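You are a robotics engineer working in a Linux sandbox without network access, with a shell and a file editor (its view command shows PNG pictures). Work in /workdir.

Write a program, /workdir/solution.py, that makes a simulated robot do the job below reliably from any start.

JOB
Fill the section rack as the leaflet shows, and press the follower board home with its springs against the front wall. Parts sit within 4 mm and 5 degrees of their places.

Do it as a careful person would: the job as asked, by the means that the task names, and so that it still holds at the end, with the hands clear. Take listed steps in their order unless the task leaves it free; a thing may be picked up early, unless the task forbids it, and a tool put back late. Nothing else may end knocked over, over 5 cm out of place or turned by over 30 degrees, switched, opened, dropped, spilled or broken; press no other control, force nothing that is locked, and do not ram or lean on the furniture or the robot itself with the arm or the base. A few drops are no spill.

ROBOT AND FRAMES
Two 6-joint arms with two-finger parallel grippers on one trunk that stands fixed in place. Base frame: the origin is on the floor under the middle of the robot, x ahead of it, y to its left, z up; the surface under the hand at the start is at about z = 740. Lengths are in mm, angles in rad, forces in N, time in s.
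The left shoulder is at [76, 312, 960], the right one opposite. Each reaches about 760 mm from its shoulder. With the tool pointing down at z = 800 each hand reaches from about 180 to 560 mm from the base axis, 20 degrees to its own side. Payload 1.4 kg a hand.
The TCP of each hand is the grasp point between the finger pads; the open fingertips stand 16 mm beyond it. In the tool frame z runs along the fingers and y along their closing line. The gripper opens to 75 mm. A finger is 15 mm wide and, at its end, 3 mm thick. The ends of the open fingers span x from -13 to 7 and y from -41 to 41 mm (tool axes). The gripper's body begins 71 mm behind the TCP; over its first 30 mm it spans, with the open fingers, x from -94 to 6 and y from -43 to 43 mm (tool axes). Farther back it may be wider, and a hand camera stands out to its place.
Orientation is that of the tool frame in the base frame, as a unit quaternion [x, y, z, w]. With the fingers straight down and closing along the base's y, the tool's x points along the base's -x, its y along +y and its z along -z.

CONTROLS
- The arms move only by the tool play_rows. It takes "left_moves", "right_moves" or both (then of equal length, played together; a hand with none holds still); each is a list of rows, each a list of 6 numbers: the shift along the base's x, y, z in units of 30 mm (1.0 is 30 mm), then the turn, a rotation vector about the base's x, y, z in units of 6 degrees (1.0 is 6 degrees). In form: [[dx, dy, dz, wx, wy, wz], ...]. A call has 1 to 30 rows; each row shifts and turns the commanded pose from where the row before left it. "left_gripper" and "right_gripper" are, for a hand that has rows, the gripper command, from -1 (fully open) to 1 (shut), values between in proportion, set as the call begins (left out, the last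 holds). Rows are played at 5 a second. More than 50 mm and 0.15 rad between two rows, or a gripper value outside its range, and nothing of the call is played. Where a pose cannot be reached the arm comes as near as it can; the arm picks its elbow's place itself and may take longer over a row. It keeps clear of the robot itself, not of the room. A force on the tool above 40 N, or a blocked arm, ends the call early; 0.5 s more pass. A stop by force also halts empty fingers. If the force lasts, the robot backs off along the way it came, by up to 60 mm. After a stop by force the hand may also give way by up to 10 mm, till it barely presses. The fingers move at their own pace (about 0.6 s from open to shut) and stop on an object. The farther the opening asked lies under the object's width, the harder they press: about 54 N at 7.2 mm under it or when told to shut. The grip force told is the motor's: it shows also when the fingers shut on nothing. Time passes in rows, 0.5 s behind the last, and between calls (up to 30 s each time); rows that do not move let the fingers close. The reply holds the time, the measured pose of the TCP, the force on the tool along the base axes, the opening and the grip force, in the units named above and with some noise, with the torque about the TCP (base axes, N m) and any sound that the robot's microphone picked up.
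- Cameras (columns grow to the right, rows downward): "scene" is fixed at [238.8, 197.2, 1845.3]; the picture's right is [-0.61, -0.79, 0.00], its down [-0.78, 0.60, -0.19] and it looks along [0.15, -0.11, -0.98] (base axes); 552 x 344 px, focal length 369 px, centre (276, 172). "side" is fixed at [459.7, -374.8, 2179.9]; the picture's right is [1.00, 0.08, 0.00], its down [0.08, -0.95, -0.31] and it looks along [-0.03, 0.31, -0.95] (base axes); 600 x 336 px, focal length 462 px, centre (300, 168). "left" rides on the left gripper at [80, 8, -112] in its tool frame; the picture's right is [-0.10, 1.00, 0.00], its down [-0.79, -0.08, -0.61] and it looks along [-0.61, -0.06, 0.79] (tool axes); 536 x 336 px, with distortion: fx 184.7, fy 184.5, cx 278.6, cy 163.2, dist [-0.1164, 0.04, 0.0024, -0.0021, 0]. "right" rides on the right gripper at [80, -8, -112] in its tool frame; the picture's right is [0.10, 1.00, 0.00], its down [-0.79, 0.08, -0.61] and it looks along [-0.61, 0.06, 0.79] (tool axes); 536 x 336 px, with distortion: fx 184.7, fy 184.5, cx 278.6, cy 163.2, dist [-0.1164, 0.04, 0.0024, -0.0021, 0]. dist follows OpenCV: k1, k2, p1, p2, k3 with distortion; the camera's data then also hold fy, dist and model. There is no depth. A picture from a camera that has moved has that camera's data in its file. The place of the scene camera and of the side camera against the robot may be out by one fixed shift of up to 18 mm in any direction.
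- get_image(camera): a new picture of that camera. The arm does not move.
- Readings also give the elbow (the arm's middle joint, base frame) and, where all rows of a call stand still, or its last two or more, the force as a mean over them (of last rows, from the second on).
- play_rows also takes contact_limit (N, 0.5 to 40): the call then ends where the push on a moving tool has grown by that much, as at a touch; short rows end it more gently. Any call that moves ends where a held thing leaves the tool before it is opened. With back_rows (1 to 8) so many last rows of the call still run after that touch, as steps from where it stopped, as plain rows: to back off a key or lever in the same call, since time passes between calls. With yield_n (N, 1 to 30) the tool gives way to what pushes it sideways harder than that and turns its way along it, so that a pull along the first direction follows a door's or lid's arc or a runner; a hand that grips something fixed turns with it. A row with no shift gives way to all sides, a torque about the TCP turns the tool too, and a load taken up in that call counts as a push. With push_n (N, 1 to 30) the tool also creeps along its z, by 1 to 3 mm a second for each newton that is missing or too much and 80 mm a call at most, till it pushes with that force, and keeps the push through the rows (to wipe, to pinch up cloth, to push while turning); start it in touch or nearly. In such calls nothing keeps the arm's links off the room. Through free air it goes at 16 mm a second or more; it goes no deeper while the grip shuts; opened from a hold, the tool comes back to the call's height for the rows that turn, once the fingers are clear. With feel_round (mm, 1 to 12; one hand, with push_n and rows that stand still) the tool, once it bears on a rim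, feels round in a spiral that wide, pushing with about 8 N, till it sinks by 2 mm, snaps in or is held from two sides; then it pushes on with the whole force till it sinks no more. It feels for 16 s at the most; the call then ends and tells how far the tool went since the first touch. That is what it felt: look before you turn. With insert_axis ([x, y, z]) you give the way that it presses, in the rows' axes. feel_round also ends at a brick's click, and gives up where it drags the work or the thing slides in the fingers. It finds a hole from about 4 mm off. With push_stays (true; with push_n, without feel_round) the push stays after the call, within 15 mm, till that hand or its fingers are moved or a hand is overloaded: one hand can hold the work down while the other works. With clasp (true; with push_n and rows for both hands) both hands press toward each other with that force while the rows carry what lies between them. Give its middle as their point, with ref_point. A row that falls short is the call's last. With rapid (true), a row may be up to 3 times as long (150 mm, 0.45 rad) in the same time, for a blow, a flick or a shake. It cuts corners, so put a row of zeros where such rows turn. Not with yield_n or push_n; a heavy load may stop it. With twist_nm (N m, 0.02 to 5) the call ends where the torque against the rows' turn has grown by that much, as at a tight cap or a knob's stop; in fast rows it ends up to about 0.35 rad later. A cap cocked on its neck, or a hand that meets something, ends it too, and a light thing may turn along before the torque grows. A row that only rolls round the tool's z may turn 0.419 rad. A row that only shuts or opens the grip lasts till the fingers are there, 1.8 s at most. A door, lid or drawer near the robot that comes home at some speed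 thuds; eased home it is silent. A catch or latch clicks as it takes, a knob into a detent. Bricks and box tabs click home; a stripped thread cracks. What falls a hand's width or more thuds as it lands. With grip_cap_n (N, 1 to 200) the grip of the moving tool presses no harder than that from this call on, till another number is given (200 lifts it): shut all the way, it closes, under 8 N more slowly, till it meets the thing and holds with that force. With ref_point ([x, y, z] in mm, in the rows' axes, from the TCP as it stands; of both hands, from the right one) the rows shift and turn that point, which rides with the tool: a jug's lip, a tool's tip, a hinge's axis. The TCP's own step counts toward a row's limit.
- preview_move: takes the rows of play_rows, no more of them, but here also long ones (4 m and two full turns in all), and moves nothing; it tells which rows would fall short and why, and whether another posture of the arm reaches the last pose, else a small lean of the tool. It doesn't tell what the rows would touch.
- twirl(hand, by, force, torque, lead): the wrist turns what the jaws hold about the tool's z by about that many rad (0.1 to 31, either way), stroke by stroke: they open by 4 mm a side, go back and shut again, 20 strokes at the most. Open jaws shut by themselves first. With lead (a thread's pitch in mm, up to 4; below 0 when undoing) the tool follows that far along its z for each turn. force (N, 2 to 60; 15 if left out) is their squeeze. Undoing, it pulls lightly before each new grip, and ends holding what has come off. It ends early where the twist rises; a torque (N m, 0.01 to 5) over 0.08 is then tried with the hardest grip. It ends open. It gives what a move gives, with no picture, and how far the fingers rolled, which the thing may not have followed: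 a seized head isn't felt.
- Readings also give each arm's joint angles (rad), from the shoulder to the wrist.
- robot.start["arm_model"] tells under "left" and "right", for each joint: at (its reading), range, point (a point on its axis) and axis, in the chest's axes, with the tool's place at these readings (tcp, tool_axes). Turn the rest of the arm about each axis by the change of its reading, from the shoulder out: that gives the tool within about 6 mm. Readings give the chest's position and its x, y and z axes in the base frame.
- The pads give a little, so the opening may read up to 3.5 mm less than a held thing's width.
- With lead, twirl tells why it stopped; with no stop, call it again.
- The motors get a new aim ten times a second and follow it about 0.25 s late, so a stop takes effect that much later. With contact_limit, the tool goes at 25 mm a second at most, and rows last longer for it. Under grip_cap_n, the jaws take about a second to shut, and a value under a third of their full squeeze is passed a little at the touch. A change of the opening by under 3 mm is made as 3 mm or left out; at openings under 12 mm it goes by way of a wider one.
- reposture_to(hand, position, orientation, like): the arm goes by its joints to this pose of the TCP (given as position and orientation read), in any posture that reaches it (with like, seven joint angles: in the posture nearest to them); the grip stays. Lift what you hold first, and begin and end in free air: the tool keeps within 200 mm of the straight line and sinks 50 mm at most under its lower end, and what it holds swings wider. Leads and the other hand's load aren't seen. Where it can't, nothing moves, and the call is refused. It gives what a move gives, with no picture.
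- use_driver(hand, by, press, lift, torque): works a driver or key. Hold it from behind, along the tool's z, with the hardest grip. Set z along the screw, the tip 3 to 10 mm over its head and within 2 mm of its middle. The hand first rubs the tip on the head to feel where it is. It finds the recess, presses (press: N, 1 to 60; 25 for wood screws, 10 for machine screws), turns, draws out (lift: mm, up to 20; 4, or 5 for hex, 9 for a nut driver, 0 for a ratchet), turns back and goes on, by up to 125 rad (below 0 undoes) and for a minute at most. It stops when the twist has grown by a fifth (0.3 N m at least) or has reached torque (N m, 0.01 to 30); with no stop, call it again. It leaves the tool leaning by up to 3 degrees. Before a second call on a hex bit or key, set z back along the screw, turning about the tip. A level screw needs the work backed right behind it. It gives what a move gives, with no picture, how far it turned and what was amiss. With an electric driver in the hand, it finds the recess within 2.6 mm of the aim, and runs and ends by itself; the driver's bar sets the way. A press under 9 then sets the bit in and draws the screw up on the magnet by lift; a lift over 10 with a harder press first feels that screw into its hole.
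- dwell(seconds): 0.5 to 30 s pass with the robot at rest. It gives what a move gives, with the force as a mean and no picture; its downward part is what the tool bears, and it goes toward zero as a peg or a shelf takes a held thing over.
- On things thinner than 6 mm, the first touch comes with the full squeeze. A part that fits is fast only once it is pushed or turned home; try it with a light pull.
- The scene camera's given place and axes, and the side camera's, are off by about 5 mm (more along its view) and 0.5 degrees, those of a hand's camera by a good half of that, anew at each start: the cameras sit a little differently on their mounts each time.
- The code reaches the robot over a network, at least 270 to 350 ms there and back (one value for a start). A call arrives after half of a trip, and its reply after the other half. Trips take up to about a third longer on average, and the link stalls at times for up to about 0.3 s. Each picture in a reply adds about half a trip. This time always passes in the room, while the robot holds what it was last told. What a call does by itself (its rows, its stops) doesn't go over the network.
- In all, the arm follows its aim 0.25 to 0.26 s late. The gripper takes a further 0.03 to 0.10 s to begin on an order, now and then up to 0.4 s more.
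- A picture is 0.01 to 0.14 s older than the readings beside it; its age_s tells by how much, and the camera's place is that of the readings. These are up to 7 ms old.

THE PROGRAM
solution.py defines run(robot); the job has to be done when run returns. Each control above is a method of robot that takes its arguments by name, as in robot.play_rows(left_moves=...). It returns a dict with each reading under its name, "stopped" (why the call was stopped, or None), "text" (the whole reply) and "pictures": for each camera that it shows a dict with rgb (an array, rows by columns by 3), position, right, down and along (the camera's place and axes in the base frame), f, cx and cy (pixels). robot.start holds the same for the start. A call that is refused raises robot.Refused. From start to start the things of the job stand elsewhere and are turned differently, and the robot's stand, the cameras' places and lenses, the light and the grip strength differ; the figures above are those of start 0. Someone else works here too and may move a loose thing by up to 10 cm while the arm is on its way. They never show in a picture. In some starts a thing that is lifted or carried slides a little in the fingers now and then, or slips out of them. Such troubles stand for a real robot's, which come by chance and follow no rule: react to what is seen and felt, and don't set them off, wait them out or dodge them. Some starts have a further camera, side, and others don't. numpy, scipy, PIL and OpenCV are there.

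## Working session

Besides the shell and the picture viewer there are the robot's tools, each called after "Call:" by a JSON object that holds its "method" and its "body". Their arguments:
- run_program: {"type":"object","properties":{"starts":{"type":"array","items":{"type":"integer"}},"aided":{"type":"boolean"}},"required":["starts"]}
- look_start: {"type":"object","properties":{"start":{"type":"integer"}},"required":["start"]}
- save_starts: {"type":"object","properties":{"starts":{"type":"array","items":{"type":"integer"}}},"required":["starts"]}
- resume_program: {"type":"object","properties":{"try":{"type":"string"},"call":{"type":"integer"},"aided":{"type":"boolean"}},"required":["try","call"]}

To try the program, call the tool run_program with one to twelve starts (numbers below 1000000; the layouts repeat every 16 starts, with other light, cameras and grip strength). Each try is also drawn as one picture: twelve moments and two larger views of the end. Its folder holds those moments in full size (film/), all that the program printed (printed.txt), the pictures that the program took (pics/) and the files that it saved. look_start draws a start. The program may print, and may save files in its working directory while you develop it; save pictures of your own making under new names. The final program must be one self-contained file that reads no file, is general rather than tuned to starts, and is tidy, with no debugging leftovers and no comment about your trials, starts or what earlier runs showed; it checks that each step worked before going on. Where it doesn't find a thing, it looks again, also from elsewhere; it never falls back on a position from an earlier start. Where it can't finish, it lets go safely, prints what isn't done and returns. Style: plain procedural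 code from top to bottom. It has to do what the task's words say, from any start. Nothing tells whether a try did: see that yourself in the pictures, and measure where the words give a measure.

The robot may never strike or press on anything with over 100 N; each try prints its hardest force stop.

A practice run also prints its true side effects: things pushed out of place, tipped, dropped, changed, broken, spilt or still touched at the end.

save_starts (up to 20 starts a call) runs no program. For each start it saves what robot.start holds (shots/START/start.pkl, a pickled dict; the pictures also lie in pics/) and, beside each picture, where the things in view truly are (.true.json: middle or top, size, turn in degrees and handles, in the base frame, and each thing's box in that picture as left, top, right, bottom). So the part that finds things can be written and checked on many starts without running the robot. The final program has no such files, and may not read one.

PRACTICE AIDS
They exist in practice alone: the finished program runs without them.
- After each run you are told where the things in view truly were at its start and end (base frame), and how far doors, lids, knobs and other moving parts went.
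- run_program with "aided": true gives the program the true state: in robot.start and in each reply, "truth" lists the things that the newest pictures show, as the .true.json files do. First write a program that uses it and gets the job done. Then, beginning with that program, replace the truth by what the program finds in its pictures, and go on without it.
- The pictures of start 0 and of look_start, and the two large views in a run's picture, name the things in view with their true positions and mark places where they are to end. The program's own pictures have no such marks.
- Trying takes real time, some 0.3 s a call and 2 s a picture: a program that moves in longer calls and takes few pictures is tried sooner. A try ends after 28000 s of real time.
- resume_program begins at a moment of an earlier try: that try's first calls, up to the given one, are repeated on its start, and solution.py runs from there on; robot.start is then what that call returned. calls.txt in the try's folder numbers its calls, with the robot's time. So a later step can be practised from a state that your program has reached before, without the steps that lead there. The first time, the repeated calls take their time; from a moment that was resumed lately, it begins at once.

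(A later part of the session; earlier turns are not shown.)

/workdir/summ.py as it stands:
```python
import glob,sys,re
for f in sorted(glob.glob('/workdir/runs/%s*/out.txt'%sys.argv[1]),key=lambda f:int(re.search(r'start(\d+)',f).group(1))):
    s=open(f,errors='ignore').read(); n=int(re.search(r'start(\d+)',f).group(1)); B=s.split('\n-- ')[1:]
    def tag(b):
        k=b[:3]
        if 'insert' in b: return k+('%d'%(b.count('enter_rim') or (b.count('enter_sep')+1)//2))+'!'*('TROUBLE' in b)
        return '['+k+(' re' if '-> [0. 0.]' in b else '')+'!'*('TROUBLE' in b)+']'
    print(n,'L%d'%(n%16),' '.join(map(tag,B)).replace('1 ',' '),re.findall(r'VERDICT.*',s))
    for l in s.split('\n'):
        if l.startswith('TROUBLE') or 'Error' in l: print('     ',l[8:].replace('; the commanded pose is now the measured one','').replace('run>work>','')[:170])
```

Call:
{"method": "run_program", "body": {"starts": [112,113,114,115,116,118,119,120,121,122,123,124], "aided": true}}

```text
start 112: the program ran to its end; ended at 3216 s after 1300 calls; force stops 0; side effects: none; picture: runs/041_start112/film.png
truly, at the start (base frame, mm): section rack middle [501.0, 31.0, 798.0], turned 3.0 degrees; separator middle [475.0, 439.0, 792.0], turned 0.0 degrees; separator middle [475.0, 406.0, 792.0], turned 0.0 degrees; separator middle [475.0, 371.0, 792.0], turned 0.0 degrees; comb section middle [625.0, 242.0, 794.0], turned -67.0 degrees; comb section middle [647.0, -176.0, 794.0], turned -82.0 degrees; comb section middle [508.0, 280.0, 794.0], turned -81.0 degrees; comb section middle [498.0, -173.0, 794.0], turned -80.0 degrees; comb section middle [396.0, 282.0, 794.0], turned -97.0 degrees; comb section middle [403.0, -178.0, 794.0], turned -89.0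 degrees; comb section middle [299.0, 290.0, 794.0], turned -68.0 degrees; comb section middle [306.0, -75.0, 794.0], turned -100.0 degrees; sprung follower board middle [475.0, -304.0, 802.0], turned -180.0 degrees
truly, at the end (base frame, mm): section rack middle [342.0, 61.0, 798.0], turned 1.0 degrees; separator middle [342.0, 21.0, 800.0], turned 1.0 degrees; separator middle [341.0, 124.0, 800.0], turned 1.0 degrees; separator middle [342.0, 72.0, 800.0], turned 1.0 degrees; comb section middle [396.0, 47.0, 800.0], turned 1.0 degrees; comb section middle [288.0, -5.0, 800.0], turned -179.0 degrees; comb section middle [397.0, -4.0, 800.0], turned -179.0 degrees; comb section middle [286.0, 98.0, 800.0], turned 1.0 degrees; comb section middle [285.0, 148.0, 800.0], turned -179.0 degrees; comb section middle [287.0, 46.0, 800.0], turned -179.0 degrees; comb section middle [395.0, 150.0, 800.0], turned 1.0 degrees; comb section middle [395.0, 99.0, 800.0], turned 1.0 degrees; sprung follower board middle [357.0, -262.0, 751.0], turned 104.0 degrees
Taking a fresh look, since the rack is not where it should be.
Taking a fresh look, since the left arm stopped short: stopped in row 16 (left hand): the held thing left the tool; the commanded pose is now the measured one.
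Taking a fresh look, since the section does not go in.
Taking a fresh look, since the follower is not where it should be.
Taking a fresh look, since a follower is missing.
Taking a fresh look, since a follower is missing.
Taking a fresh look, since a follower is missing.
Taking a fresh look, since a follower is missing.
Not done: still to go in: follower.

start 113: the program ran to its end; ended at 1845 s after 784 calls; force stops 0; side effects: none; picture: runs/041_start113/film.png
truly, at the start (base frame, mm): section rack middle [486.0, 77.0, 798.0], turned -90.0 degrees; separator middle [475.0, 489.0, 792.0], turned 0.0 degrees; separator middle [475.0, 456.0, 792.0], turned 0.0 degrees; separator middle [475.0, 421.0, 792.0], turned 0.0 degrees; comb section middle [561.0, 332.0, 794.0], turned -93.0 degrees; comb section middle [580.0, -123.0, 794.0], turned -92.0 degrees; comb section middle [476.0, 334.0, 794.0], turned -82.0 degrees; comb section middle [487.0, -129.0, 794.0], turned -88.0 degrees; comb section middle [398.0, 310.0, 794.0], turned -86.0 degrees; comb section middle [402.0, -158.0, 794.0], turned -102.0 degrees; comb section middle [329.0, 268.0, 794.0], turned -91.0 degrees; comb section middle [298.0, -12.0, 794.0], turned -75.0 degrees; sprung follower board middle [475.0, -254.0, 802.0], turned -180.0 degrees; divider middle [355.0, -798.0, 800.0], turned 0.0 degrees
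truly, at the end (base frame, mm): section rack middle [367.0, 63.0, 798.0], turned -90.0 degrees; separator middle [377.0, 63.0, 800.0], turned -90.0 degrees; separator middle [327.0, 64.0, 800.0], turned -90.0 degrees; separator middle [430.0, 63.0, 800.0], turned -90.0 degrees; comb section middle [301.0, 118.0, 800.0], turned -90.0 degrees; comb section middle [300.0, 10.0, 800.0], turned -90.0 degrees; comb section middle [352.0, 118.0, 800.0], turned 90.0 degrees; comb section middle [404.0, 10.0, 800.0], turned -90.0 degrees; comb section middle [454.0, 118.0, 800.0], turned 90.0 degrees; comb section middle [352.0, 10.0, 800.0], turned -90.0 degrees; comb section middle [403.0, 118.0, 800.0], turned 90.0 degrees; comb section middle [456.0, 9.0, 800.0], turned -90.0 degrees; sprung follower board middle [265.0, 63.0, 801.0], turned -90.0 degrees
Taking a fresh look, since the right arm stopped short: stopped in row 24 (right hand): the held thing left the tool; the commanded pose is now the measured one.
Taking a fresh look, since the rack is not where it should be.
Taking a fresh look, since the left hand does not come to its goal.

start 114: the program ran to its end; ended at 1708 s after 747 calls; force stops 0; side effects: none; picture: runs/041_start114/film.png
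truly, at the start (base frame, mm): section rack middle [481.0, 37.0, 798.0], turned -99.0 degrees; separator middle [475.0, 439.0, 792.0], turned 0.0 degrees; separator middle [475.0, 406.0, 792.0], turned 0.0 degrees; separator middle [475.0, 371.0, 792.0], turned 0.0 degrees; comb section middle [603.0, 273.0, 794.0], turned -66.0 degrees; comb section middle [621.0, -177.0, 794.0], turned -118.0 degrees; comb section middle [497.0, 266.0, 794.0], turned -93.0 degrees; comb section middle [517.0, -205.0, 794.0], turned -86.0 degrees; comb section middle [397.0, 265.0, 794.0], turned -80.0 degrees; comb section middle [443.0, -215.0, 794.0], turned -95.0 degrees; comb section middle [306.0, 277.0, 794.0], turned -79.0 degrees; comb section middle [303.0, -189.0, 794.0], turned -70.0 degrees; sprung follower board middle [475.0, -304.0, 802.0], turned -180.0 degrees
truly, at the end (base frame, mm): section rack middle [390.0, 19.0, 798.0], turned -98.0 degrees; separator middle [350.0, 25.0, 800.0], turned -98.0 degrees; separator middle [452.0, 10.0, 800.0], turned -98.0 degrees; separator middle [401.0, 17.0, 800.0], turned -98.0 degrees; comb section middle [332.0, 83.0, 800.0], turned -99.0 degrees; comb section middle [317.0, -25.0, 800.0], turned -98.0 degrees; comb section middle [384.0, 76.0, 800.0], turned 81.0 degrees; comb section middle [418.0, -40.0, 800.0], turned 81.0 degrees; comb section middle [485.0, 61.0, 800.0], turned 82.0 degrees; comb section middle [368.0, -32.0, 800.0], turned 81.0 degrees; comb section middle [435.0, 68.0, 800.0], turned 82.0 degrees; comb section middle [470.0, -47.0, 800.0], turned 81.0 degrees; sprung follower board middle [289.0, 34.0, 801.0], turned -98.0 degrees

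start 115: the program ran to its end; ended at 1369 s after 580 calls; force stops 0; side effects: none; picture: runs/041_start115/film.png
truly, at the start (base frame, mm): section rack middle [448.0, -11.0, 798.0], turned -81.0 degrees; separator middle [425.0, 389.0, 792.0], turned 0.0 degrees; separator middle [425.0, 356.0, 792.0], turned 0.0 degrees; separator middle [425.0, 321.0, 792.0], turned 0.0 degrees; comb section middle [570.0, 219.0, 794.0], turned -69.0 degrees; comb section middle [578.0, -240.0, 794.0], turned -91.0 degrees; comb section middle [429.0, 204.0, 794.0], turned -81.0 degrees; comb section middle [455.0, -238.0, 794.0], turned -77.0 degrees; comb section middle [352.0, 227.0, 794.0], turned -92.0 degrees; comb section middle [353.0, -228.0, 794.0], turned -86.0 degrees; comb section middle [237.0, 223.0, 794.0], turned -80.0 degrees; comb section middle [254.0, -197.0, 794.0], turned 176.0 degrees; sprung follower board middle [425.0, -354.0, 802.0], turned -180.0 degrees
truly, at the end (base frame, mm): section rack middle [377.0, 2.0, 798.0], turned -82.0 degrees; separator middle [439.0, 10.0, 800.0], turned -82.0 degrees; separator middle [337.0, -4.0, 800.0], turned -82.0 degrees; separator middle [388.0, 3.0, 800.0], turned -82.0 degrees; comb section middle [304.0, 47.0, 800.0], turned -82.0 degrees; comb section middle [319.0, -60.0, 800.0], turned 98.0 degrees; comb section middle [406.0, 61.0, 800.0], turned -82.0 degrees; comb section middle [472.0, -39.0, 800.0], turned 98.0 degrees; comb section middle [457.0, 68.0, 800.0], turned 98.0 degrees; comb section middle [421.0, -47.0, 800.0], turned 98.0 degrees; comb section middle [355.0, 54.0, 800.0], turned -81.0 degrees; comb section middle [370.0, -53.0, 800.0], turned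 -81.0 degrees; sprung follower board middle [276.0, -12.0, 801.0], turned -82.0 degrees

start 116: the program ran to its end; ended at 1829 s after 778 calls; force stops 0; side effects: none; picture: runs/041_start116/film.png
truly, at the start (base frame, mm): section rack middle [440.0, 129.0, 798.0], turned -89.0 degrees; separator middle [425.0, 539.0, 792.0], turned 0.0 degrees; separator middle [425.0, 506.0, 792.0], turned 0.0 degrees; separator middle [425.0, 471.0, 792.0], turned 0.0 degrees; comb section middle [542.0, 345.0, 794.0], turned 153.0 degrees; comb section middle [539.0, -91.0, 794.0], turned -103.0 degrees; comb section middle [429.0, 326.0, 794.0], turned -104.0 degrees; comb section middle [448.0, -78.0, 794.0], turned -90.0 degrees; comb section middle [345.0, 341.0, 794.0], turned -82.0 degrees; comb section middle [349.0, -112.0, 794.0], turned 108.0 degrees; comb section middle [240.0, 387.0, 794.0], turned -97.0 degrees; comb section middle [240.0, -99.0, 794.0], turned -120.0 degrees; sprung follower board middle [425.0, -204.0, 802.0], turned -180.0 degrees
truly, at the end (base frame, mm): section rack middle [409.0, 128.0, 798.0], turned -90.0 degrees; separator middle [420.0, 127.0, 800.0], turned 90.0 degrees; separator middle [369.0, 128.0, 800.0], turned -90.0 degrees; separator middle [471.0, 129.0, 800.0], turned -90.0 degrees; comb section middle [343.0, 182.0, 800.0], turned 90.0 degrees; comb section middle [343.0, 74.0, 800.0], turned -91.0 degrees; comb section middle [496.0, 183.0, 800.0], turned 90.0 degrees; comb section middle [446.0, 74.0, 800.0], turned -89.0 degrees; comb section middle [498.0, 75.0, 800.0], turned -90.0 degrees; comb section middle [394.0, 73.0, 800.0], turned 90.0 degrees; comb section middle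 [446.0, 183.0, 800.0], turned 91.0 degrees; comb section middle [394.0, 183.0, 800.0], turned -90.0 degrees; sprung follower board middle [307.0, 128.0, 801.0], turned -90.0 degrees; divider middle [305.0, -748.0, 800.0], turned 0.0 degrees; mini frame middle [480.0, -743.0, 799.0], turned 0.0 degrees
Taking a fresh look, since the left hand does not come to its goal.
Taking a fresh look, since the section does not go in.

start 118: the program ran to its end; ended at 1627 s after 718 calls; force stops 0; side effects: none; picture: runs/041_start118/film.png
truly, at the start (base frame, mm): section rack middle [401.0, 150.0, 798.0], turned -86.0 degrees; separator middle [425.0, 539.0, 792.0], turned 0.0 degrees; separator middle [425.0, 506.0, 792.0], turned 0.0 degrees; separator middle [425.0, 471.0, 792.0], turned 0.0 degrees; comb section middle [543.0, 362.0, 794.0], turned -117.0 degrees; comb section middle [551.0, -55.0, 794.0], turned 156.0 degrees; comb section middle [426.0, 354.0, 794.0], turned -92.0 degrees; comb section middle [433.0, -85.0, 794.0], turned -86.0 degrees; comb section middle [343.0, 356.0, 794.0], turned -84.0 degrees; comb section middle [340.0, -98.0, 794.0], turned -83.0 degrees; comb section middle [250.0, 402.0, 794.0], turned -91.0 degrees; comb section middle [246.0, -93.0, 794.0], turned -95.0 degrees; sprung follower board middle [425.0, -204.0, 802.0], turned -180.0 degrees; divider middle [305.0, -748.0, 800.0], turned 0.0 degrees; mini frame middle [480.0, -743.0, 799.0], turned 0.0 degrees
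truly, at the end (base frame, mm): section rack middle [401.0, 150.0, 798.0], turned -86.0 degrees; separator middle [413.0, 150.0, 800.0], turned 94.0 degrees; separator middle [361.0, 148.0, 800.0], turned -86.0 degrees; separator middle [463.0, 153.0, 800.0], turned -86.0 degrees; comb section middle [390.0, 96.0, 800.0], turned 94.0 degrees; comb section middle [331.0, 201.0, 800.0], turned 93.0 degrees; comb section middle [485.0, 211.0, 800.0], turned 94.0 degrees; comb section middle [340.0, 91.0, 800.0], turned -86.0 degrees; comb section middle [493.0, 102.0, 800.0], turned 94.0 degrees; comb section middle [441.0, 99.0, 800.0], turned -87.0 degrees; comb section middle [435.0, 207.0, 800.0], turned 94.0 degrees; comb section middle [383.0, 204.0, 800.0], turned -86.0 degrees; sprung follower board middle [300.0, 144.0, 801.0], turned -87.0 degrees; divider middle [305.0, -748.0, 800.0], turned 0.0 degrees; mini frame middle [480.0, -743.0, 799.0], turned 0.0 degrees
Taking a fresh look, since the separator does not go in.

start 119: the program ran to its end; ended at 1522 s after 656 calls; force stops 0; side effects: none; picture: runs/041_start119/film.png
truly, at the start (base frame, mm): section rack middle [451.0, 54.0, 798.0], turned -93.0 degrees; separator middle [425.0, 439.0, 792.0], turned 0.0 degrees; separator middle [425.0, 406.0, 792.0], turned 0.0 degrees; separator middle [425.0, 371.0, 792.0], turned 0.0 degrees; comb section middle [500.0, 265.0, 794.0], turned -90.0 degrees; comb section middle [576.0, -165.0, 794.0], turned -76.0 degrees; comb section middle [433.0, 280.0, 794.0], turned -91.0 degrees; comb section middle [442.0, -201.0, 794.0], turned -73.0 degrees; comb section middle [342.0, 266.0, 794.0], turned -85.0 degrees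; comb section middle [347.0, -158.0, 794.0], turned -84.0 degrees; comb section middle [233.0, 233.0, 794.0], turned -76.0 degrees; comb section middle [232.0, -74.0, 794.0], turned -86.0 degrees; sprung follower board middle [425.0, -304.0, 802.0], turned -180.0 degrees
truly, at the end (base frame, mm): section rack middle [417.0, 67.0, 798.0], turned -95.0 degrees; separator middle [378.0, 69.0, 800.0], turned -95.0 degrees; separator middle [429.0, 65.0, 800.0], turned 85.0 degrees; separator middle [480.0, 63.0, 800.0], turned -95.0 degrees; comb section middle [408.0, 123.0, 800.0], turned 85.0 degrees; comb section middle [348.0, 19.0, 800.0], turned -95.0 degrees; comb section middle [459.0, 119.0, 800.0], turned 85.0 degrees; comb section middle [451.0, 10.0, 800.0], turned 85.0 degrees; comb section middle [510.0, 114.0, 800.0], turned 86.0 degrees; comb section middle [502.0, 5.0, 800.0], turned -95.0 degrees; comb section middle [357.0, 127.0, 800.0], turned 85.0 degrees; comb section middle [398.0, 15.0, 800.0], turned -95.0 degrees; sprung follower board middle [316.0, 76.0, 801.0], turned -94.0 degrees

start 120: the program ran to its end; ended at 2968 s after 1309 calls; force stops 0; side effects: none; picture: runs/041_start120/film.png
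truly, at the start (base frame, mm): section rack middle [406.0, -10.0, 798.0], turned 169.0 degrees; separator middle [425.0, 389.0, 792.0], turned 0.0 degrees; separator middle [425.0, 356.0, 792.0], turned 0.0 degrees; separator middle [425.0, 321.0, 792.0], turned 0.0 degrees; comb section middle [510.0, 227.0, 794.0], turned -92.0 degrees; comb section middle [545.0, -252.0, 794.0], turned -93.0 degrees; comb section middle [434.0, 206.0, 794.0], turned -91.0 degrees; comb section middle [470.0, -265.0, 794.0], turned -98.0 degrees; comb section middle [360.0, 224.0, 794.0], turned -83.0 degrees; comb section middle [347.0, -263.0, 794.0], turned -85.0 degrees; comb section middle [249.0, 242.0, 794.0], turned 25.0 degrees; comb section middle [223.0, -244.0, 794.0], turned -92.0 degrees; sprung follower board middle [425.0, -354.0, 802.0], turned -180.0 degrees
truly, at the end (base frame, mm): section rack middle [374.0, -33.0, 798.0], turned 172.0 degrees; separator middle [379.0, 7.0, 800.0], turned -8.0 degrees; separator middle [366.0, -95.0, 800.0], turned -8.0 degrees; separator middle [373.0, -44.0, 800.0], turned -8.0 degrees; comb section middle [328.0, 39.0, 800.0], turned -8.0 degrees; comb section middle [314.0, -61.0, 800.0], turned 172.0 degrees; comb section middle [321.0, -10.0, 800.0], turned -8.0 degrees; comb section middle [307.0, -112.0, 800.0], turned -8.0 degrees; comb section middle [436.0, 24.0, 800.0], turned 172.0 degrees; comb section middle [414.0, -128.0, 800.0], turned -8.0 degrees; comb section middle [429.0, -26.0, 800.0], turned 172.0 degrees; comb section middle [421.0, -77.0, 800.0], turned 171.0 degrees; sprung follower board middle [388.0, 68.0, 801.0], turned 172.0 degrees
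Taking a fresh look, since the left arm stopped short: stopped in row 6 (left hand): the held thing left the tool; the commanded pose is now the measured one.
Taking a fresh look, since the left arm stopped short: stopped in row 6 (left hand): the held thing left the tool; the commanded pose is now the measured one.
Taking a fresh look, since the section does not go in.
Taking a fresh look, since the left arm stopped short: stopped in row 8 (left hand): the held thing left the tool; the commanded pose is now the measured one.
Taking a fresh look, since the left hand does not come to its goal.
Taking a fresh look, since the section does not go in.

start 121: the program ran to its end; ended at 1548 s after 654 calls; force stops 0; side effects: none; picture: runs/041_start121/film.png
truly, at the start (base frame, mm): section rack middle [506.0, 78.0, 798.0], turned -96.0 degrees; separator middle [475.0, 489.0, 792.0], turned 0.0 degrees; separator middle [475.0, 456.0, 792.0], turned 0.0 degrees; separator middle [475.0, 421.0, 792.0], turned 0.0 degrees; comb section middle [556.0, 321.0, 794.0], turned -88.0 degrees; comb section middle [561.0, -131.0, 794.0], turned -85.0 degrees; comb section middle [480.0, 304.0, 794.0], turned -93.0 degrees; comb section middle [480.0, -126.0, 794.0], turned -90.0 degrees; comb section middle [404.0, 326.0, 794.0], turned -93.0 degrees; comb section middle [398.0, -145.0, 794.0], turned -94.0 degrees; comb section middle [291.0, 330.0, 794.0], turned -118.0 degrees; comb section middle [283.0, -72.0, 794.0], turned -108.0 degrees; sprung follower board middle [475.0, -254.0, 802.0], turned -180.0 degrees
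truly, at the end (base frame, mm): section rack middle [373.0, 110.0, 798.0], turned -96.0 degrees; separator middle [436.0, 103.0, 800.0], turned -96.0 degrees; separator middle [385.0, 109.0, 800.0], turned -96.0 degrees; separator middle [334.0, 115.0, 800.0], turned -96.0 degrees; comb section middle [365.0, 166.0, 800.0], turned -96.0 degrees; comb section middle [314.0, 171.0, 800.0], turned -97.0 degrees; comb section middle [417.0, 161.0, 800.0], turned -96.0 degrees; comb section middle [353.0, 58.0, 800.0], turned -96.0 degrees; comb section middle [467.0, 155.0, 800.0], turned 84.0 degrees; comb section middle [301.0, 63.0, 800.0], turned -96.0 degrees; comb section middle [455.0, 48.0, 800.0], turned 84.0 degrees; comb section middle [404.0, 53.0, 800.0], turned -96.0 degrees; sprung follower board middle [272.0, 122.0, 801.0], turned -96.0 degrees
Taking a fresh look, since the right hand does not come to its goal.

start 122: the program ran to its end; ended at 1757 s after 846 calls; force stops 1, the hardest at 46 N; side effects: sr sep2 is still touched; picture: runs/041_start122/film.png
truly, at the start (base frame, mm): section rack middle [441.0, -26.0, 798.0], turned -86.0 degrees; separator middle [475.0, 389.0, 792.0], turned 0.0 degrees; separator middle [475.0, 356.0, 792.0], turned 0.0 degrees; separator middle [475.0, 321.0, 792.0], turned 0.0 degrees; comb section middle [564.0, 188.0, 794.0], turned -90.0 degrees; comb section middle [568.0, -246.0, 794.0], turned -94.0 degrees; comb section middle [475.0, 210.0, 794.0], turned -87.0 degrees; comb section middle [492.0, -231.0, 794.0], turned -86.0 degrees; comb section middle [394.0, 215.0, 794.0], turned 87.0 degrees; comb section middle [402.0, -255.0, 794.0], turned -100.0 degrees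; comb section middle [310.0, 223.0, 794.0], turned -90.0 degrees; comb section middle [311.0, -272.0, 794.0], turned -94.0 degrees; sprung follower board middle [475.0, -354.0, 802.0], turned -180.0 degrees
truly, at the end (base frame, mm): section rack middle [401.0, -14.0, 798.0], turned -87.0 degrees; separator middle [412.0, -13.0, 800.0], turned -87.0 degrees; separator middle [464.0, -11.0, 800.0], turned -87.0 degrees; separator middle [453.0, 341.0, 817.0], turned 3.0 degrees; comb section middle [564.0, 188.0, 794.0], turned -90.0 degrees; comb section middle [568.0, -246.0, 794.0], turned -94.0 degrees; comb section middle [475.0, 210.0, 794.0], turned -87.0 degrees; comb section middle [492.0, -231.0, 794.0], turned -86.0 degrees; comb section middle [394.0, 215.0, 794.0], turned 87.0 degrees; comb section middle [402.0, -255.0, 794.0], turned -100.0 degrees; comb section middle [310.0, 223.0, 794.0], turned -90.0 degrees; comb section middle [311.0, -272.0, 794.0], turned -94.0 degrees; sprung follower board middle [475.0, -354.0, 802.0], turned -180.0 degrees; small enamel tin middle [880.0, 450.0, 776.0], turned -84.0 degrees
Taking a fresh look, since the separator does not go in.
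Taking a fresh look, since the separator does not go in.
Taking a fresh look, since the separator does not go in.
Taking a fresh look, since the separator does not go in.
Taking a fresh look, since the separator is not where it should be.
The hands are not clear yet, since the separator is not where it should be.
The hands are not clear yet, since the left hand does not come to its goal.
The hands are not clear yet, since the left arm stopped short: stopped in row 13 (left hand): the force on the tool passed its limit at 46 N (the readings are from after the stop); the commanded pose is now the measured one.
Not done: still to go in: separator, section, section, section, section, section, section, section, section, follower.

start 123: the program ran to its end; ended at 1143 s after 469 calls; force stops 0; side effects: sr sep0 is still touched; picture: runs/041_start123/film.png
truly, at the start (base frame, mm): section rack middle [453.0, 82.0, 798.0], turned -88.0 degrees; separator middle [425.0, 489.0, 792.0], turned 0.0 degrees; separator middle [425.0, 456.0, 792.0], turned 0.0 degrees; separator middle [425.0, 421.0, 792.0], turned 0.0 degrees; comb section middle [541.0, 314.0, 794.0], turned -123.0 degrees; comb section middle [595.0, -128.0, 794.0], turned -175.0 degrees; comb section middle [442.0, 322.0, 794.0], turned -86.0 degrees; comb section middle [444.0, -163.0, 794.0], turned -58.0 degrees; comb section middle [346.0, 289.0, 794.0], turned -86.0 degrees; comb section middle [348.0, -118.0, 794.0], turned -82.0 degrees; comb section middle [245.0, 196.0, 794.0], turned -74.0 degrees; comb section middle [215.0, -8.0, 794.0], turned -90.0 degrees; sprung follower board middle [425.0, -254.0, 802.0], turned -180.0 degrees; leaflet middle [720.0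, 212.0, 873.0], turned -93.0 degrees
truly, at the end (base frame, mm): section rack middle [379.0, 107.0, 798.0], turned -87.0 degrees; separator middle [428.0, 500.0, 793.0], turned 0.0 degrees; separator middle [425.0, 455.0, 792.0], turned 0.0 degrees; separator middle [441.0, 109.0, 800.0], turned -87.0 degrees; comb section middle [541.0, 314.0, 794.0], turned -123.0 degrees; comb section middle [595.0, -128.0, 794.0], turned -175.0 degrees; comb section middle [442.0, 322.0, 794.0], turned -86.0 degrees; comb section middle [444.0, -163.0, 794.0], turned -58.0 degrees; comb section middle [346.0, 289.0, 794.0], turned -86.0 degrees; comb section middle [348.0, -118.0, 794.0], turned -82.0 degrees; comb section middle [219.0, 277.0, 794.0], turned -74.0 degrees; comb section middle [215.0, -8.0, 794.0], turned -90.0 degrees; sprung follower board middle [425.0, -254.0, 802.0], turned -180.0 degrees; leaflet middle [720.0, 212.0, 873.0], turned -93.0 degrees; small enamel tin middle [830.0, 550.0, 776.0], turned -84.0 degrees
Taking a fresh look, since the left hand does not come to its goal.
Taking a fresh look, since the left hand does not come to its goal.
Taking a fresh look, since the left hand does not come to its goal.
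Taking a fresh look, since the left hand does not come to its goal.
Taking a fresh look, since the left hand does not come to its goal.
The hands are not clear yet, since the left hand does not come to its goal.
The hands are not clear yet, since the left hand does not come to its goal.
The hands are not clear yet, since the left hand does not come to its goal.
Not done: still to go in: separator, separator, section, section, section, section, section, section, section, section, follower.

start 124: the program ran to its end; ended at 1416 s after 621 calls; force stops 0; side effects: none; picture: runs/041_start124/film.png
truly, at the start (base frame, mm): section rack middle [495.0, -64.0, 798.0], turned -86.0 degrees; separator middle [525.0, 339.0, 792.0], turned 0.0 degrees; separator middle [525.0, 306.0, 792.0], turned 0.0 degrees; separator middle [525.0, 271.0, 792.0], turned 0.0 degrees; comb section middle [624.0, 190.0, 794.0], turned -103.0 degrees; comb section middle [639.0, -284.0, 794.0], turned -81.0 degrees; comb section middle [538.0, 138.0, 794.0], turned -78.0 degrees; comb section middle [549.0, -303.0, 794.0], turned -106.0 degrees; comb section middle [449.0, 151.0, 794.0], turned -99.0 degrees; comb section middle [446.0, -271.0, 794.0], turned -95.0 degrees; comb section middle [333.0, 171.0, 794.0], turned -74.0 degrees; comb section middle [313.0, -241.0, 794.0], turned -86.0 degrees; sprung follower board middle [525.0, -404.0, 802.0], turned -180.0 degrees
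truly, at the end (base frame, mm): section rack middle [405.0, -63.0, 798.0], turned -85.0 degrees; separator middle [467.0, -57.0, 800.0], turned -85.0 degrees; separator middle [416.0, -62.0, 800.0], turned -85.0 degrees; separator middle [365.0, -67.0, 800.0], turned -85.0 degrees; comb section middle [336.0, -14.0, 800.0], turned -85.0 degrees; comb section middle [345.0, -122.0, 800.0], turned 95.0 degrees; comb section middle [387.0, -10.0, 800.0], turned -85.0 degrees; comb section middle [395.0, -119.0, 800.0], turned -85.0 degrees; comb section middle [488.0, -2.0, 800.0], turned -85.0 degrees; comb section middle [447.0, -114.0, 800.0], turned -85.0 degrees; comb section middle [437.0, -6.0, 800.0], turned -85.0 degrees; comb section middle [498.0, -109.0, 800.0], turned 95.0 degrees; sprung follower board middle [304.0, -71.0, 801.0], turned -85.0 degrees
```

```bash
cd /workdir && python3 summ.py 041
```

```text
112 L0 [sec] [rac] sep1! sep sep sec sec0! sec2 sec sec sec6 sec2 sec [sec] sec [lyi] sec [fol!] ['VERDICT [226.8  87.   77. ] [1, 0, 1, 1, 0, 2, 1, 1, 1, 1, 0, 227]']
      the rack is not where it should be in fill_rack>insert>look
      the left arm stopped short: stopped in row 16 (left hand): the held thing left the tool in fill_rack>insert>travel>follow>play
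      the follower is not where it should be in fill_rack>fetch>move>set_down>look
      a follower is missing in fill_rack>fetch
      a follower is missing in fill_rack>fetch
      a follower is missing in fill_rack>fetch
      a follower is missing in fill_rack>fetch
113 L1 [sec!] [rac!] [rac] sep2! sep2 sep3 sec sec sec sec sec sec sec sec fol1 ['VERDICT [1.8 0.  0. ] [1, 1, 1, 1, 1, 1, 1, 1, 1, 1, 2, 1]']
      the right arm stopped short: stopped in row 24 (right hand): the held thing left the tool in bring_rack_near>move>set_down>travel>follow>play
      the rack is not where it should be in bring_rack_near>drag>grab>look
      the left hand does not come to its goal in fill_rack>insert>enter_separator>line_up>settle
114 L2 [rac] sep sep sep6 sec4 sec sec2 sec2 sec3 sec sec sec fol1 ['VERDICT [1.5 0.  1. ] [0, 0, 0, 1, 0, 1, 1, 2, 1, 1, 1, 1]']
115 L3 [rac] sep sep sep sec sec sec sec3 sec sec sec [sec re] sec fol1 ['VERDICT [1. 0. 1.] [1, 1, 0, 0, 1, 0, 0, 0, 1, 0, 1, 1]']
116 L4 [rac] sep sep sep sec sec1! sec sec sec sec2 sec6 sec3 sec sec fol1 ['VERDICT [1.6 0.  1. ] [1, 1, 0, 1, 2, 1, 0, 1, 1, 0, 0, 1]']
      the left hand does not come to its goal in fill_rack>insert>enter_section>enter_rim>line_up>settle
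118 L6 sep sep4 sep sec sec sec sec4 sec sec2 sec sec fol1 ['VERDICT [1.7 0.  1. ] [1, 1, 1, 1, 0, 1, 1, 1, 1, 2, 1, 2]']
119 L7 [rac] sep sep sep2 sec sec sec sec4 sec3 sec sec sec fol1 ['VERDICT [2.2 0.  1. ] [2, 1, 2, 1, 2, 1, 2, 1, 1, 1, 1, 1]']
120 L8 [rac] sep4 sep2 sep sec sec sec2 sec [sec!] sec2 sec0! sec6! [sec!] [sec] sec2 [lyi] sec [lyi] sec6 [sec re] [sec re] sec fol1 ['VERDICT [1.7 0.  1. ] [1, 1, 1, 2, 1, 2, 1, 1, 2, 1, 2, 1]']
      the left arm stopped short: stopped in row 6 (left hand): the held thing left the tool in fill_rack>fetch>lift>go_through>follow>play
      the left arm stopped short: stopped in row 6 (left hand): the held thing left the tool in fill_rack>insert>travel>follow>play
      the left arm stopped short: stopped in row 8 (left hand): the held thing left the tool in put_back>set_down>settle>go_through>follow>play
      the left hand does not come to its goal in fill_rack>fetch>move>set_down>settle
121 L9 [rac] sep sep sep sec sec sec sec sec2 sec2 sec [sec re] sec1! sec fol1 ['VERDICT [2. 0. 1.] [1, 1, 1, 1, 1, 2, 1, 1, 1, 1, 1, 2]']
      the right hand does not come to its goal in fill_rack>insert>enter_section>enter_rim>line_up>settle
122 L10 [rac] [rac] sep sep3 sep16! ['VERDICT [378.1   0.   87. ] [1, 0, 51, 163, 167, 173, 173, 176, 187, 188, 194, 378]']
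      the separator is not where it should be in fill_rack>insert>enter_separator>seen_heights>look
      the separator is not where it should be in run>put_back>set_down>look
      the left hand does not come to its goal in run>put_back>set_down>settle
      the left arm stopped short: stopped in row 13 (left hand): the force on the tool passed its limit at 46 N (the readings are from after the stop) in run>put_back>set_down>
123 L11 [sec] [rac] sep sep4! ['VERDICT [385.2   0.   87. ] [1, 51, 102, 158, 214, 143, 187, 130, 164, 136, 116, 385]']
      the left hand does not come to its goal in fill_rack>insert>enter_separator>line_up>settle
      the left hand does not come to its goal in fill_rack>insert>enter_separator>line_up>settle
      the left hand does not come to its goal in fill_rack>insert>enter_separator>line_up>settle
      the left hand does not come to its goal in fill_rack>insert>enter_separator>line_up>settle
      the left hand does not come to its goal in fill_rack>insert>enter_separator>line_up>settle
      the left hand does not come to its goal in run>put_back>set_down>settle
      the left hand does not come to its goal in run>put_back>set_down>settle
      the left hand does not come to its goal in run>put_back>set_down>settle
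124 L12 [sec] [rac] sep sep sep sec4 sec sec sec sec sec sec [sec] sec fol1 ['VERDICT [1.5 0.  0. ] [1, 0, 1, 1, 1, 0, 1, 1, 1, 1, 1, 1]']
```

```bash
cd /workdir && ls && wc -l src/*.py && cat build.sh && cat src/10_geometry.py src/20_shapes.py
```

```text
__pycache__
aik.py
ba1.py
ba2.py
ba3.py
ba4.py
ba5.pkl
ba5.py
build.sh
core.py
ed.py
ex
ex.py
fit5.pkl
kin.py
lib0.py
mont.py
pics
plan_draw.py
runs
shots
solution.py
src
src_old
src_v2
src_v3
src_v4
start0
summ.py
t1.py
t10.py
t11.py
t12.py
t13.py
t14.py
t15.py
t16.py
t17.py
t18.py
t19.py
t2.py
t20.py
t21.py
t22.py
t3.py
t30.py
t31.py
t32.py
t33.py
t34.py
t35.py
t36.py
t37.py
t38.py
t39.py
t4.py
t40.py
t41.py
t42.py
t43.py
t44.py
t45.py
t46.py
t5.py
t6.py
t7.py
t8.py
t9.py
v
vis0.py
  182 src/10_geometry.py
  138 src/20_shapes.py
  310 src/30_vision.py
  159 src/35_search.py
  126 src/40_motion.py
   89 src/50_paths.py
  268 src/60_plan.py
  138 src/65_handle.py
  178 src/70_insert.py
  152 src/80_job.py
  143 src/dbg.py
 1883 total
#!/bin/bash
# dev build: sources + helpers + the given run file
cat /workdir/src/[0-8]*.py /workdir/src/dbg.py "$@" > /workdir/solution.py
python3 -m py_compile /workdir/solution.py
from itertools import islice, product

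import cv2
import numpy as np
from scipy.fft import fft2, ifft2
from scipy.ndimage import gaussian_filter
from scipy.spatial import cKDTree
from scipy.spatial.transform import Rotation

HANDS = ('left', 'right')
TABLE = 740.0
DOWN = np.diag([-1.0, 1.0, -1.0, 1.0])


class Trouble(Exception):
    """A step has not worked out."""


def need(condition, otherwise):
    if not condition:
        raise Trouble(otherwise)


# ---------------------------------------------------------------- poses

def pose(R=np.eye(3), p=(0, 0, 0)):
    M = np.eye(4)
    M[:3, :3], M[:3, 3] = R, p
    return M


def shift(x=0.0, y=0.0, z=0.0):
    return pose(p=(x, y, z))


def twist(v):
    """Pose from a shift (mm) and a rotation vector (rad)."""
    return pose(cv2.Rodrigues(np.array(v[3:], float))[0], v[:3])


def turn(x=0.0, y=0.0, z=0.0):
    """Pose from a rotation vector in degrees."""
    return twist(np.r_[0, 0, 0, np.radians([x, y, z])])


def about(axis, angles):
    """Poses turned about one axis (0, 1 or 2) by angles in rad."""
    M = np.zeros(np.shape(angles) + (4, 4)) + np.eye(4)
    a, b = (axis + 1) % 3, (axis + 2) % 3
    M[..., a, a] = M[..., b, b] = np.cos(angles)
    M[..., b, a], M[..., a, b] = np.sin(angles), -np.sin(angles)
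    return M


def untwist(M):
    return np.r_[M[:3, 3], Rotation.from_matrix(M[:3, :3]).as_rotvec()]


def inverse(M):
    return pose(M[:3, :3].T, -M[:3, :3].T @ M[:3, 3])


def carry(M):
    """The matrix that takes a twist in the frame M to the same motion as a twist in M's parent frame."""
    A = np.kron(np.eye(2), M[:3, :3])
    A[:3, 3:] = np.cross(M[:3, 3], M[:3, :3].T).T
    return A


def apply(M, points):
    return np.asarray(points, float) @ np.swapaxes(M[..., :3, :3], -1, -2) + M[..., None, :3, 3]


def spread_of(x, y, z, about_x, about_y, about_z):
    return np.r_[x, y, z, np.radians([about_x, about_y, about_z])]


def yaw_of(M):
    return np.degrees(np.arctan2(M[1, 0], M[0, 0]))


def upright(M, z):
    return shift(M[0, 3], M[1, 3], z) @ turn(z=yaw_of(M))


def grid(x0, x1, y0, y1, z0, z1, step=20.0):
    axes = [np.linspace(a, b, int(np.ceil((b - a) / step)) + 1) for a, b in ((x0, x1), (y0, y1), (z0, z1))]
    return np.stack(np.meshgrid(*axes), -1).reshape(-1, 3)


def between(A, B, step=10.0):
    """Poses on the straight way from A to B, without A."""
    v = untwist(inverse(A) @ B)
    n = int(max(np.linalg.norm(v[:3]), 200 * np.linalg.norm(v[3:])) / step) + 1
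    return np.array([A @ twist(v * k / n) for k in range(1, n + 1)])


# ---------------------------------------------------------------- arms

SIDE = {'left': 1, 'right': -1}
Q_LOW = np.array([-2.583, -1.536, 0.035, -1.536, 0.035, -2.059])
Q_HIGH = np.array([3.019, 2.059, 3.054, 1.536, 3.107, 2.059])
UPPER_ARM, FOREARM, FOREARM_BEND = 264.0, np.hypot(245, 60), np.arctan2(60, 245)
WRIST_LINK, WRIST_TO_TCP = 74.0, np.array([44.0, 0.0, 166.35])


def other(hand):
    return HANDS[hand == 'left']


def shoulder(hand):
    return np.array([60.0, 300.0 * SIDE[hand], 960.0])


def forward(hand, q):
    """Tool poses for joint angles (..., 6)."""
    s, q = SIDE[hand], np.asarray(q, float)
    heading, fore = -s * q[..., 0], q[..., 1] + q[..., 2] - FOREARM_BEND
    lean = np.pi - q[..., 1] - q[..., 2] - q[..., 3]
    r = 20 + UPPER_ARM * np.sin(q[..., 1]) + FOREARM * np.sin(fore) + WRIST_LINK * np.sin(lean)
    z = UPPER_ARM * np.cos(q[..., 1]) + FOREARM * np.cos(fore) - WRIST_LINK * np.cos(lean)
    M = about(2, heading) @ about(1, -lean) @ about(0, s * (q[..., 4] - np.pi / 2)) @ about(2, s * q[..., 5]) @ DOWN
    M[..., :3, 3] = (np.stack([r * np.cos(heading), r * np.sin(heading), z], -1)
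                     + shoulder(hand) + M[..., :3, :3] @ WRIST_TO_TCP)
    return M


def backward(hand, M):
    """Joint angles for tool poses (..., 4, 4); the elbow is past its end where they are too far."""
    s, R = SIDE[hand], M[..., :3, :3]
    w = M[..., :3, 3] - R @ WRIST_TO_TCP - shoulder(hand)
    heading = np.arctan2(w[..., 1], w[..., 0])
    c, n, d = np.cos(heading), np.sin(heading), R[..., 2]
    lean = np.arctan2(d[..., 0] * c + d[..., 1] * n, -d[..., 2])
    r = np.hypot(w[..., 0], w[..., 1]) - 20 - WRIST_LINK * np.sin(lean)
    z = w[..., 2] + WRIST_LINK * np.cos(lean)
    bend = np.arccos(np.clip((r * r + z * z - UPPER_ARM ** 2 - FOREARM ** 2) / (2 * UPPER_ARM * FOREARM), -1, 1))
    q2 = np.arctan2(r, z) - np.arctan2(FOREARM * np.sin(bend), UPPER_ARM + FOREARM * np.cos(bend))
    q3 = np.where(bend > 0.2, bend + FOREARM_BEND, -1.0)
    q4 = np.pi - lean - q2 - bend - FOREARM_BEND
    q5 = np.pi / 2 + s * np.arcsin(np.clip(d[..., 1] * c - d[..., 0] * n, -1, 1))
    x0 = np.stack([-np.cos(lean) * c, -np.cos(lean) * n, -np.sin(lean)], -1)
    q6 = -s * np.arctan2((np.cross(x0, R[..., 0]) * d).sum(-1), (x0 * R[..., 0]).sum(-1))
    return np.stack([-s * heading, q2, q3, q4, q5, q6], -1)


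def slack(q):
    """How far (rad) the joints are from their nearest end."""
    return np.minimum(q - Q_LOW, Q_HIGH - q).min(-1)


def loads(q):
    """The arm's own weight on shoulder, elbow and wrist, each about 1 when stretched out."""
    upper, fore, hand = np.sin(q[..., 1]), np.sin(q[..., 1] + q[..., 2] - 0.15), np.sin(q[..., 1:4].sum(-1))
    return np.stack([0.55 * upper + 0.4 * fore + 0.1 * hand, 0.8 * fore + 0.25 * hand, hand], -1)


# An arm's calibration: where the hand truly is, against what the motors read.
OFFSET, SAG, BASE, MOUNT, TRIM = slice(0, 6), slice(6, 9), slice(9, 15), slice(15, 21), slice(21, 27)
TRIM_SPREAD = spread_of(0.6, 0.6, 0.6, 0.2, 0.2, 0.2)
ARM_SPREAD = np.r_[np.radians([0.6, 0.8, 0.8, 3.5, 2.5, 3.0]), np.radians([0.5] * 3), spread_of(12, 8, 4, 0.4, 0.6, 0.1),
                   spread_of(2, 2, 3, 0.3, 0.3, 0.3), TRIM_SPREAD]


def joint_error(cal, q):
    error = np.zeros_like(q) + cal[OFFSET]
    error[..., 1:4] += cal[SAG] * (loads(q) - [0.6, 0.7, 0.0])
    return error


def base_of(hand, cal):
    return shift(*shoulder(hand)) @ twist(cal[BASE]) @ shift(*-shoulder(hand))


def true_tool(hand, cal, q):
    return base_of(hand, cal) @ forward(hand, q + joint_error(cal, q)) @ twist(cal[TRIM])


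def joints_for(hand, cal, M):
    """Motor angles that put the tool truly at M."""
    q = backward(hand, inverse(base_of(hand, cal)) @ M @ inverse(twist(cal[TRIM])))
    return q - joint_error(cal, q - cal[OFFSET])


# ---------------------------------------------------------------- shapes
# Each thing has its origin in the middle of its foot, x along its length and z up.
# The rack's x runs along the separators and its front wall is at -y. The follower's springs are at its -y.

RACK_HEIGHT, RACK_FLOOR, RACK_INNER = 116.0, 6.0, (109.0, 114.0)
SLOTS = (62.4, 11.0, -40.4)
HALF = {'rack': (121, 125), 'section': (54, 24), 'lying section': (54, 54), 'separator': (113, 1), 'follower': (108, 5),
        'stand': (118, 40)}
HEIGHT = {'rack': RACK_HEIGHT, 'section': 108.0, 'lying section': 48.0, 'separator': 88.0, 'follower': 108.0}
FOOT = {kind: TABLE + 8 * (kind in ('separator', 'follower')) for kind in HEIGHT}
NOTCH = 19.4
PLAIN, TOP, GROOVE = 0, 1, 2

# A finger from its tip back: z, thickness and the x of its slanted edge, in the tool frame.
FINGER = np.array([(16, 2.5, -3), (0, 6.5, -9), (-20, 12.5, -25), (-40, 20.5, -43), (-52, 24, -60), (-62, 24, -94)])


def box(x0, x1, y0, y1, z0, z1):
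    return [(x0, y0, z0), (x1, y1, z1)]


def outline(x, y, z, style):
    """A level rectangle, run so that its inside lies to the left."""
    c = [(-x, -y, z), (x, -y, z), (x, y, z), (-x, y, z)]
    return [(c[k], c[(k + 1) % 4], style) for k in range(4)]


def shape_of(kind):
    """Edges (from, to, style) and solid boxes of a thing."""
    (x, y), h = HALF[kind], HEIGHT[kind]
    edges = outline(x, y, 0, PLAIN) + [((s * x, t * y, 0), (s * x, t * y, h), PLAIN) for s in (-1, 1) for t in (-1, 1)]
    boxes = [box(-x, x, -y, y, 0, h)]
    if kind == 'rack':
        a, b = RACK_INNER
        edges += outline(x, y, h, TOP) + [(q, p, style) for p, q, style in outline(a, b, h, TOP)]
        boxes = [box(-x, -a, -y, y, 0, h), box(a, x, -y, y, 0, h), box(-a, a, -y, -b, 0, h), box(-a, a, b, y, 0, h),
                 box(-14, 14, -b, b, 0, RACK_FLOOR), box(-a, -93, -b, b, 0, RACK_FLOOR), box(93, a, -b, b, 0, RACK_FLOOR)]
        for s in (-1, 1):
            edges += [((s * 14, -s * b, RACK_FLOOR), (s * 14, s * b, RACK_FLOOR), TOP),
                      ((s * 93, s * b, RACK_FLOOR), (s * 93, -s * b, RACK_FLOOR), TOP),
                      ((16, s * b, 0), (91, s * b, 0), PLAIN), ((-16, s * b, 0), (-91, s * b, 0), PLAIN)]
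            edges += [((s * a, slot, 22), (s * a, slot, h - 8), GROOVE) for slot in SLOTS]
    elif kind == 'section':
        edges = [e for e in edges if e[0][0] == e[1][0]]
        boxes = [box(-x, x, -NOTCH, NOTCH, 0, h), box(-x, -46, -y, y, 0, h), box(46, x, -y, y, 0, h)]
        for s in (-1, 1):
            edges += [((s * x, -s * y, h), (s * x, s * y, h), TOP),
                      ((s * 36, s * NOTCH, h), (-s * 36, s * NOTCH, h), TOP),
                      ((s * 53, s * y, h), (s * 47, s * y, h), TOP), ((-s * 47, s * y, h), (-s * 53, s * y, h), TOP),
                      ((s * 36, s * NOTCH, 0), (-s * 36, s * NOTCH, 0), PLAIN)]
    elif kind == 'lying section':
        edges = [e for e in edges if e[0][0] == e[1][0]]
        boxes = [box(-x, x, -y, y, 0, 24), box(-x, -51, -y, y, 0, h), box(51, x, -y, y, 0, h),
                 box(-x, x, -y, -51, 0, 24 + NOTCH), box(-x, x, 51, y, 0, 24 + NOTCH)]
        edges += outline(51, 51, 24.3, PLAIN)
        for s in (-1, 1):
            edges += [((s * x, -s * y, h), (s * x, s * y, h), TOP),
                      ((s * 36, s * y, 24 + NOTCH), (-s * 36, s * y, 24 + NOTCH), TOP),
                      ((s * 36, s * y, 24 - NOTCH), (-s * 36, s * y, 24 - NOTCH), PLAIN)]
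    else:
        edges += outline(x, y, h, TOP)
    return edges, boxes


def sampled(kind, step=5.0):
    """Points along the edges of a thing with their directions and styles, and its boxes."""
    edges, boxes = shape_of(kind)
    points, along, styles, numbers = [], [], [], []
    for number, (p, q, style) in enumerate(edges):
        d = np.subtract(q, p)
        n = max(2, int(np.linalg.norm(d) / step))
        points += [p + d * (k + 0.5) / n for k in range(n)]
        along += [d / np.linalg.norm(d)] * n
        styles += [style] * n
        numbers += [number] * n
    return {'points': np.array(points), 'along': np.array(along), 'style': np.array(styles),
            'edge': np.array(numbers), 'boxes': np.array(boxes, float)}


SHAPES = {kind: sampled(kind) for kind in HEIGHT}


def finger_points(side, opening):
    return np.array([(x, side * (opening / 2 + y), z) for z, thick, back in FINGER
                     for x in (back, 7) for y in (0, thick)], float)


def hand_boxes(opening):
    w = opening / 2
    return np.array([box(-94, 8, -46, 46, -220, -62), box(60, 102, -28, 28, -133, -89), box(-10, 7, -w - 7, w + 7, -5, 16),
                     box(-30, 7, -w - 14, w + 14, -25, -5), box(-62, 7, -w - 24, w + 24, -62, -25)], float)


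BODY = np.r_[grid(-94, 8, -46, 46, -101, -62), grid(55, 107, -33, 33, -138, -84), grid(-80, -8, -36, 36, -200, -125, 40)]
CORNERS = [(x, s * y, z) for s in (-1, 1)
           for x, y, z in ((102, 28, -133), (102, 28, -89), (-94, 46, -62), (-25, 42, -20), (0, 32, 16), (-80, 0, -200))]


def hand_points(opening):
    z = np.linspace(16, -62, 27)
    thick, back = (np.interp(-z, -FINGER[:, 0], FINGER[:, k]) for k in (1, 2))
    return np.concatenate([BODY] + [np.c_[7 + (back - 7) * u, side * (opening / 2 + thick * v), z]
                                    for side in (-1, 1) for u, v in ((0, 0), (0, 1), (0.5, 0.5), (1, 0))])


def body_room(hand, q):
    """How far the hand and its camera keep from the robot's shoulders and from the wider deck below them."""
    X = apply(forward(hand, q), CORNERS)
    return np.minimum(np.maximum(X[..., 0] - 170, X[..., 2] - 910), X[..., 0] - 110).min(-1)


def thing_points(kind):
    (x, y), h = HALF[kind], HEIGHT[kind]
    return grid(-x, x, -y, y, 0, h, 15.0)


def foot_points(kind):
    x, y = HALF[kind]
    return grid(-x, x, -y, y, 0, 0, 15.0)


def clearance(points, solids):
    """Least distance of points (..., n, 3) from the table and from solids (kind, pose); below 0 inside."""
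    least = points[..., 2].min(-1) - TABLE
    for kind, M in solids:
        local = apply(inverse(M), points)
        for low, high in SHAPES[kind]['boxes']:
            out = np.abs(local - (low + high) / 2) - (high - low) / 2
            least = np.minimum(least, (np.linalg.norm(np.maximum(out, 0), axis=-1) + np.minimum(out.max(-1), 0)).min(-1))
    return least


def gap(points, kind, M):
    """Least level distance of points (..., n, 3) from the ground that a thing covers."""
    out = np.abs(apply(inverse(M), points)[..., :2]) - HALF[kind]
    return np.linalg.norm(np.maximum(out, 0), axis=-1).min(-1)
```

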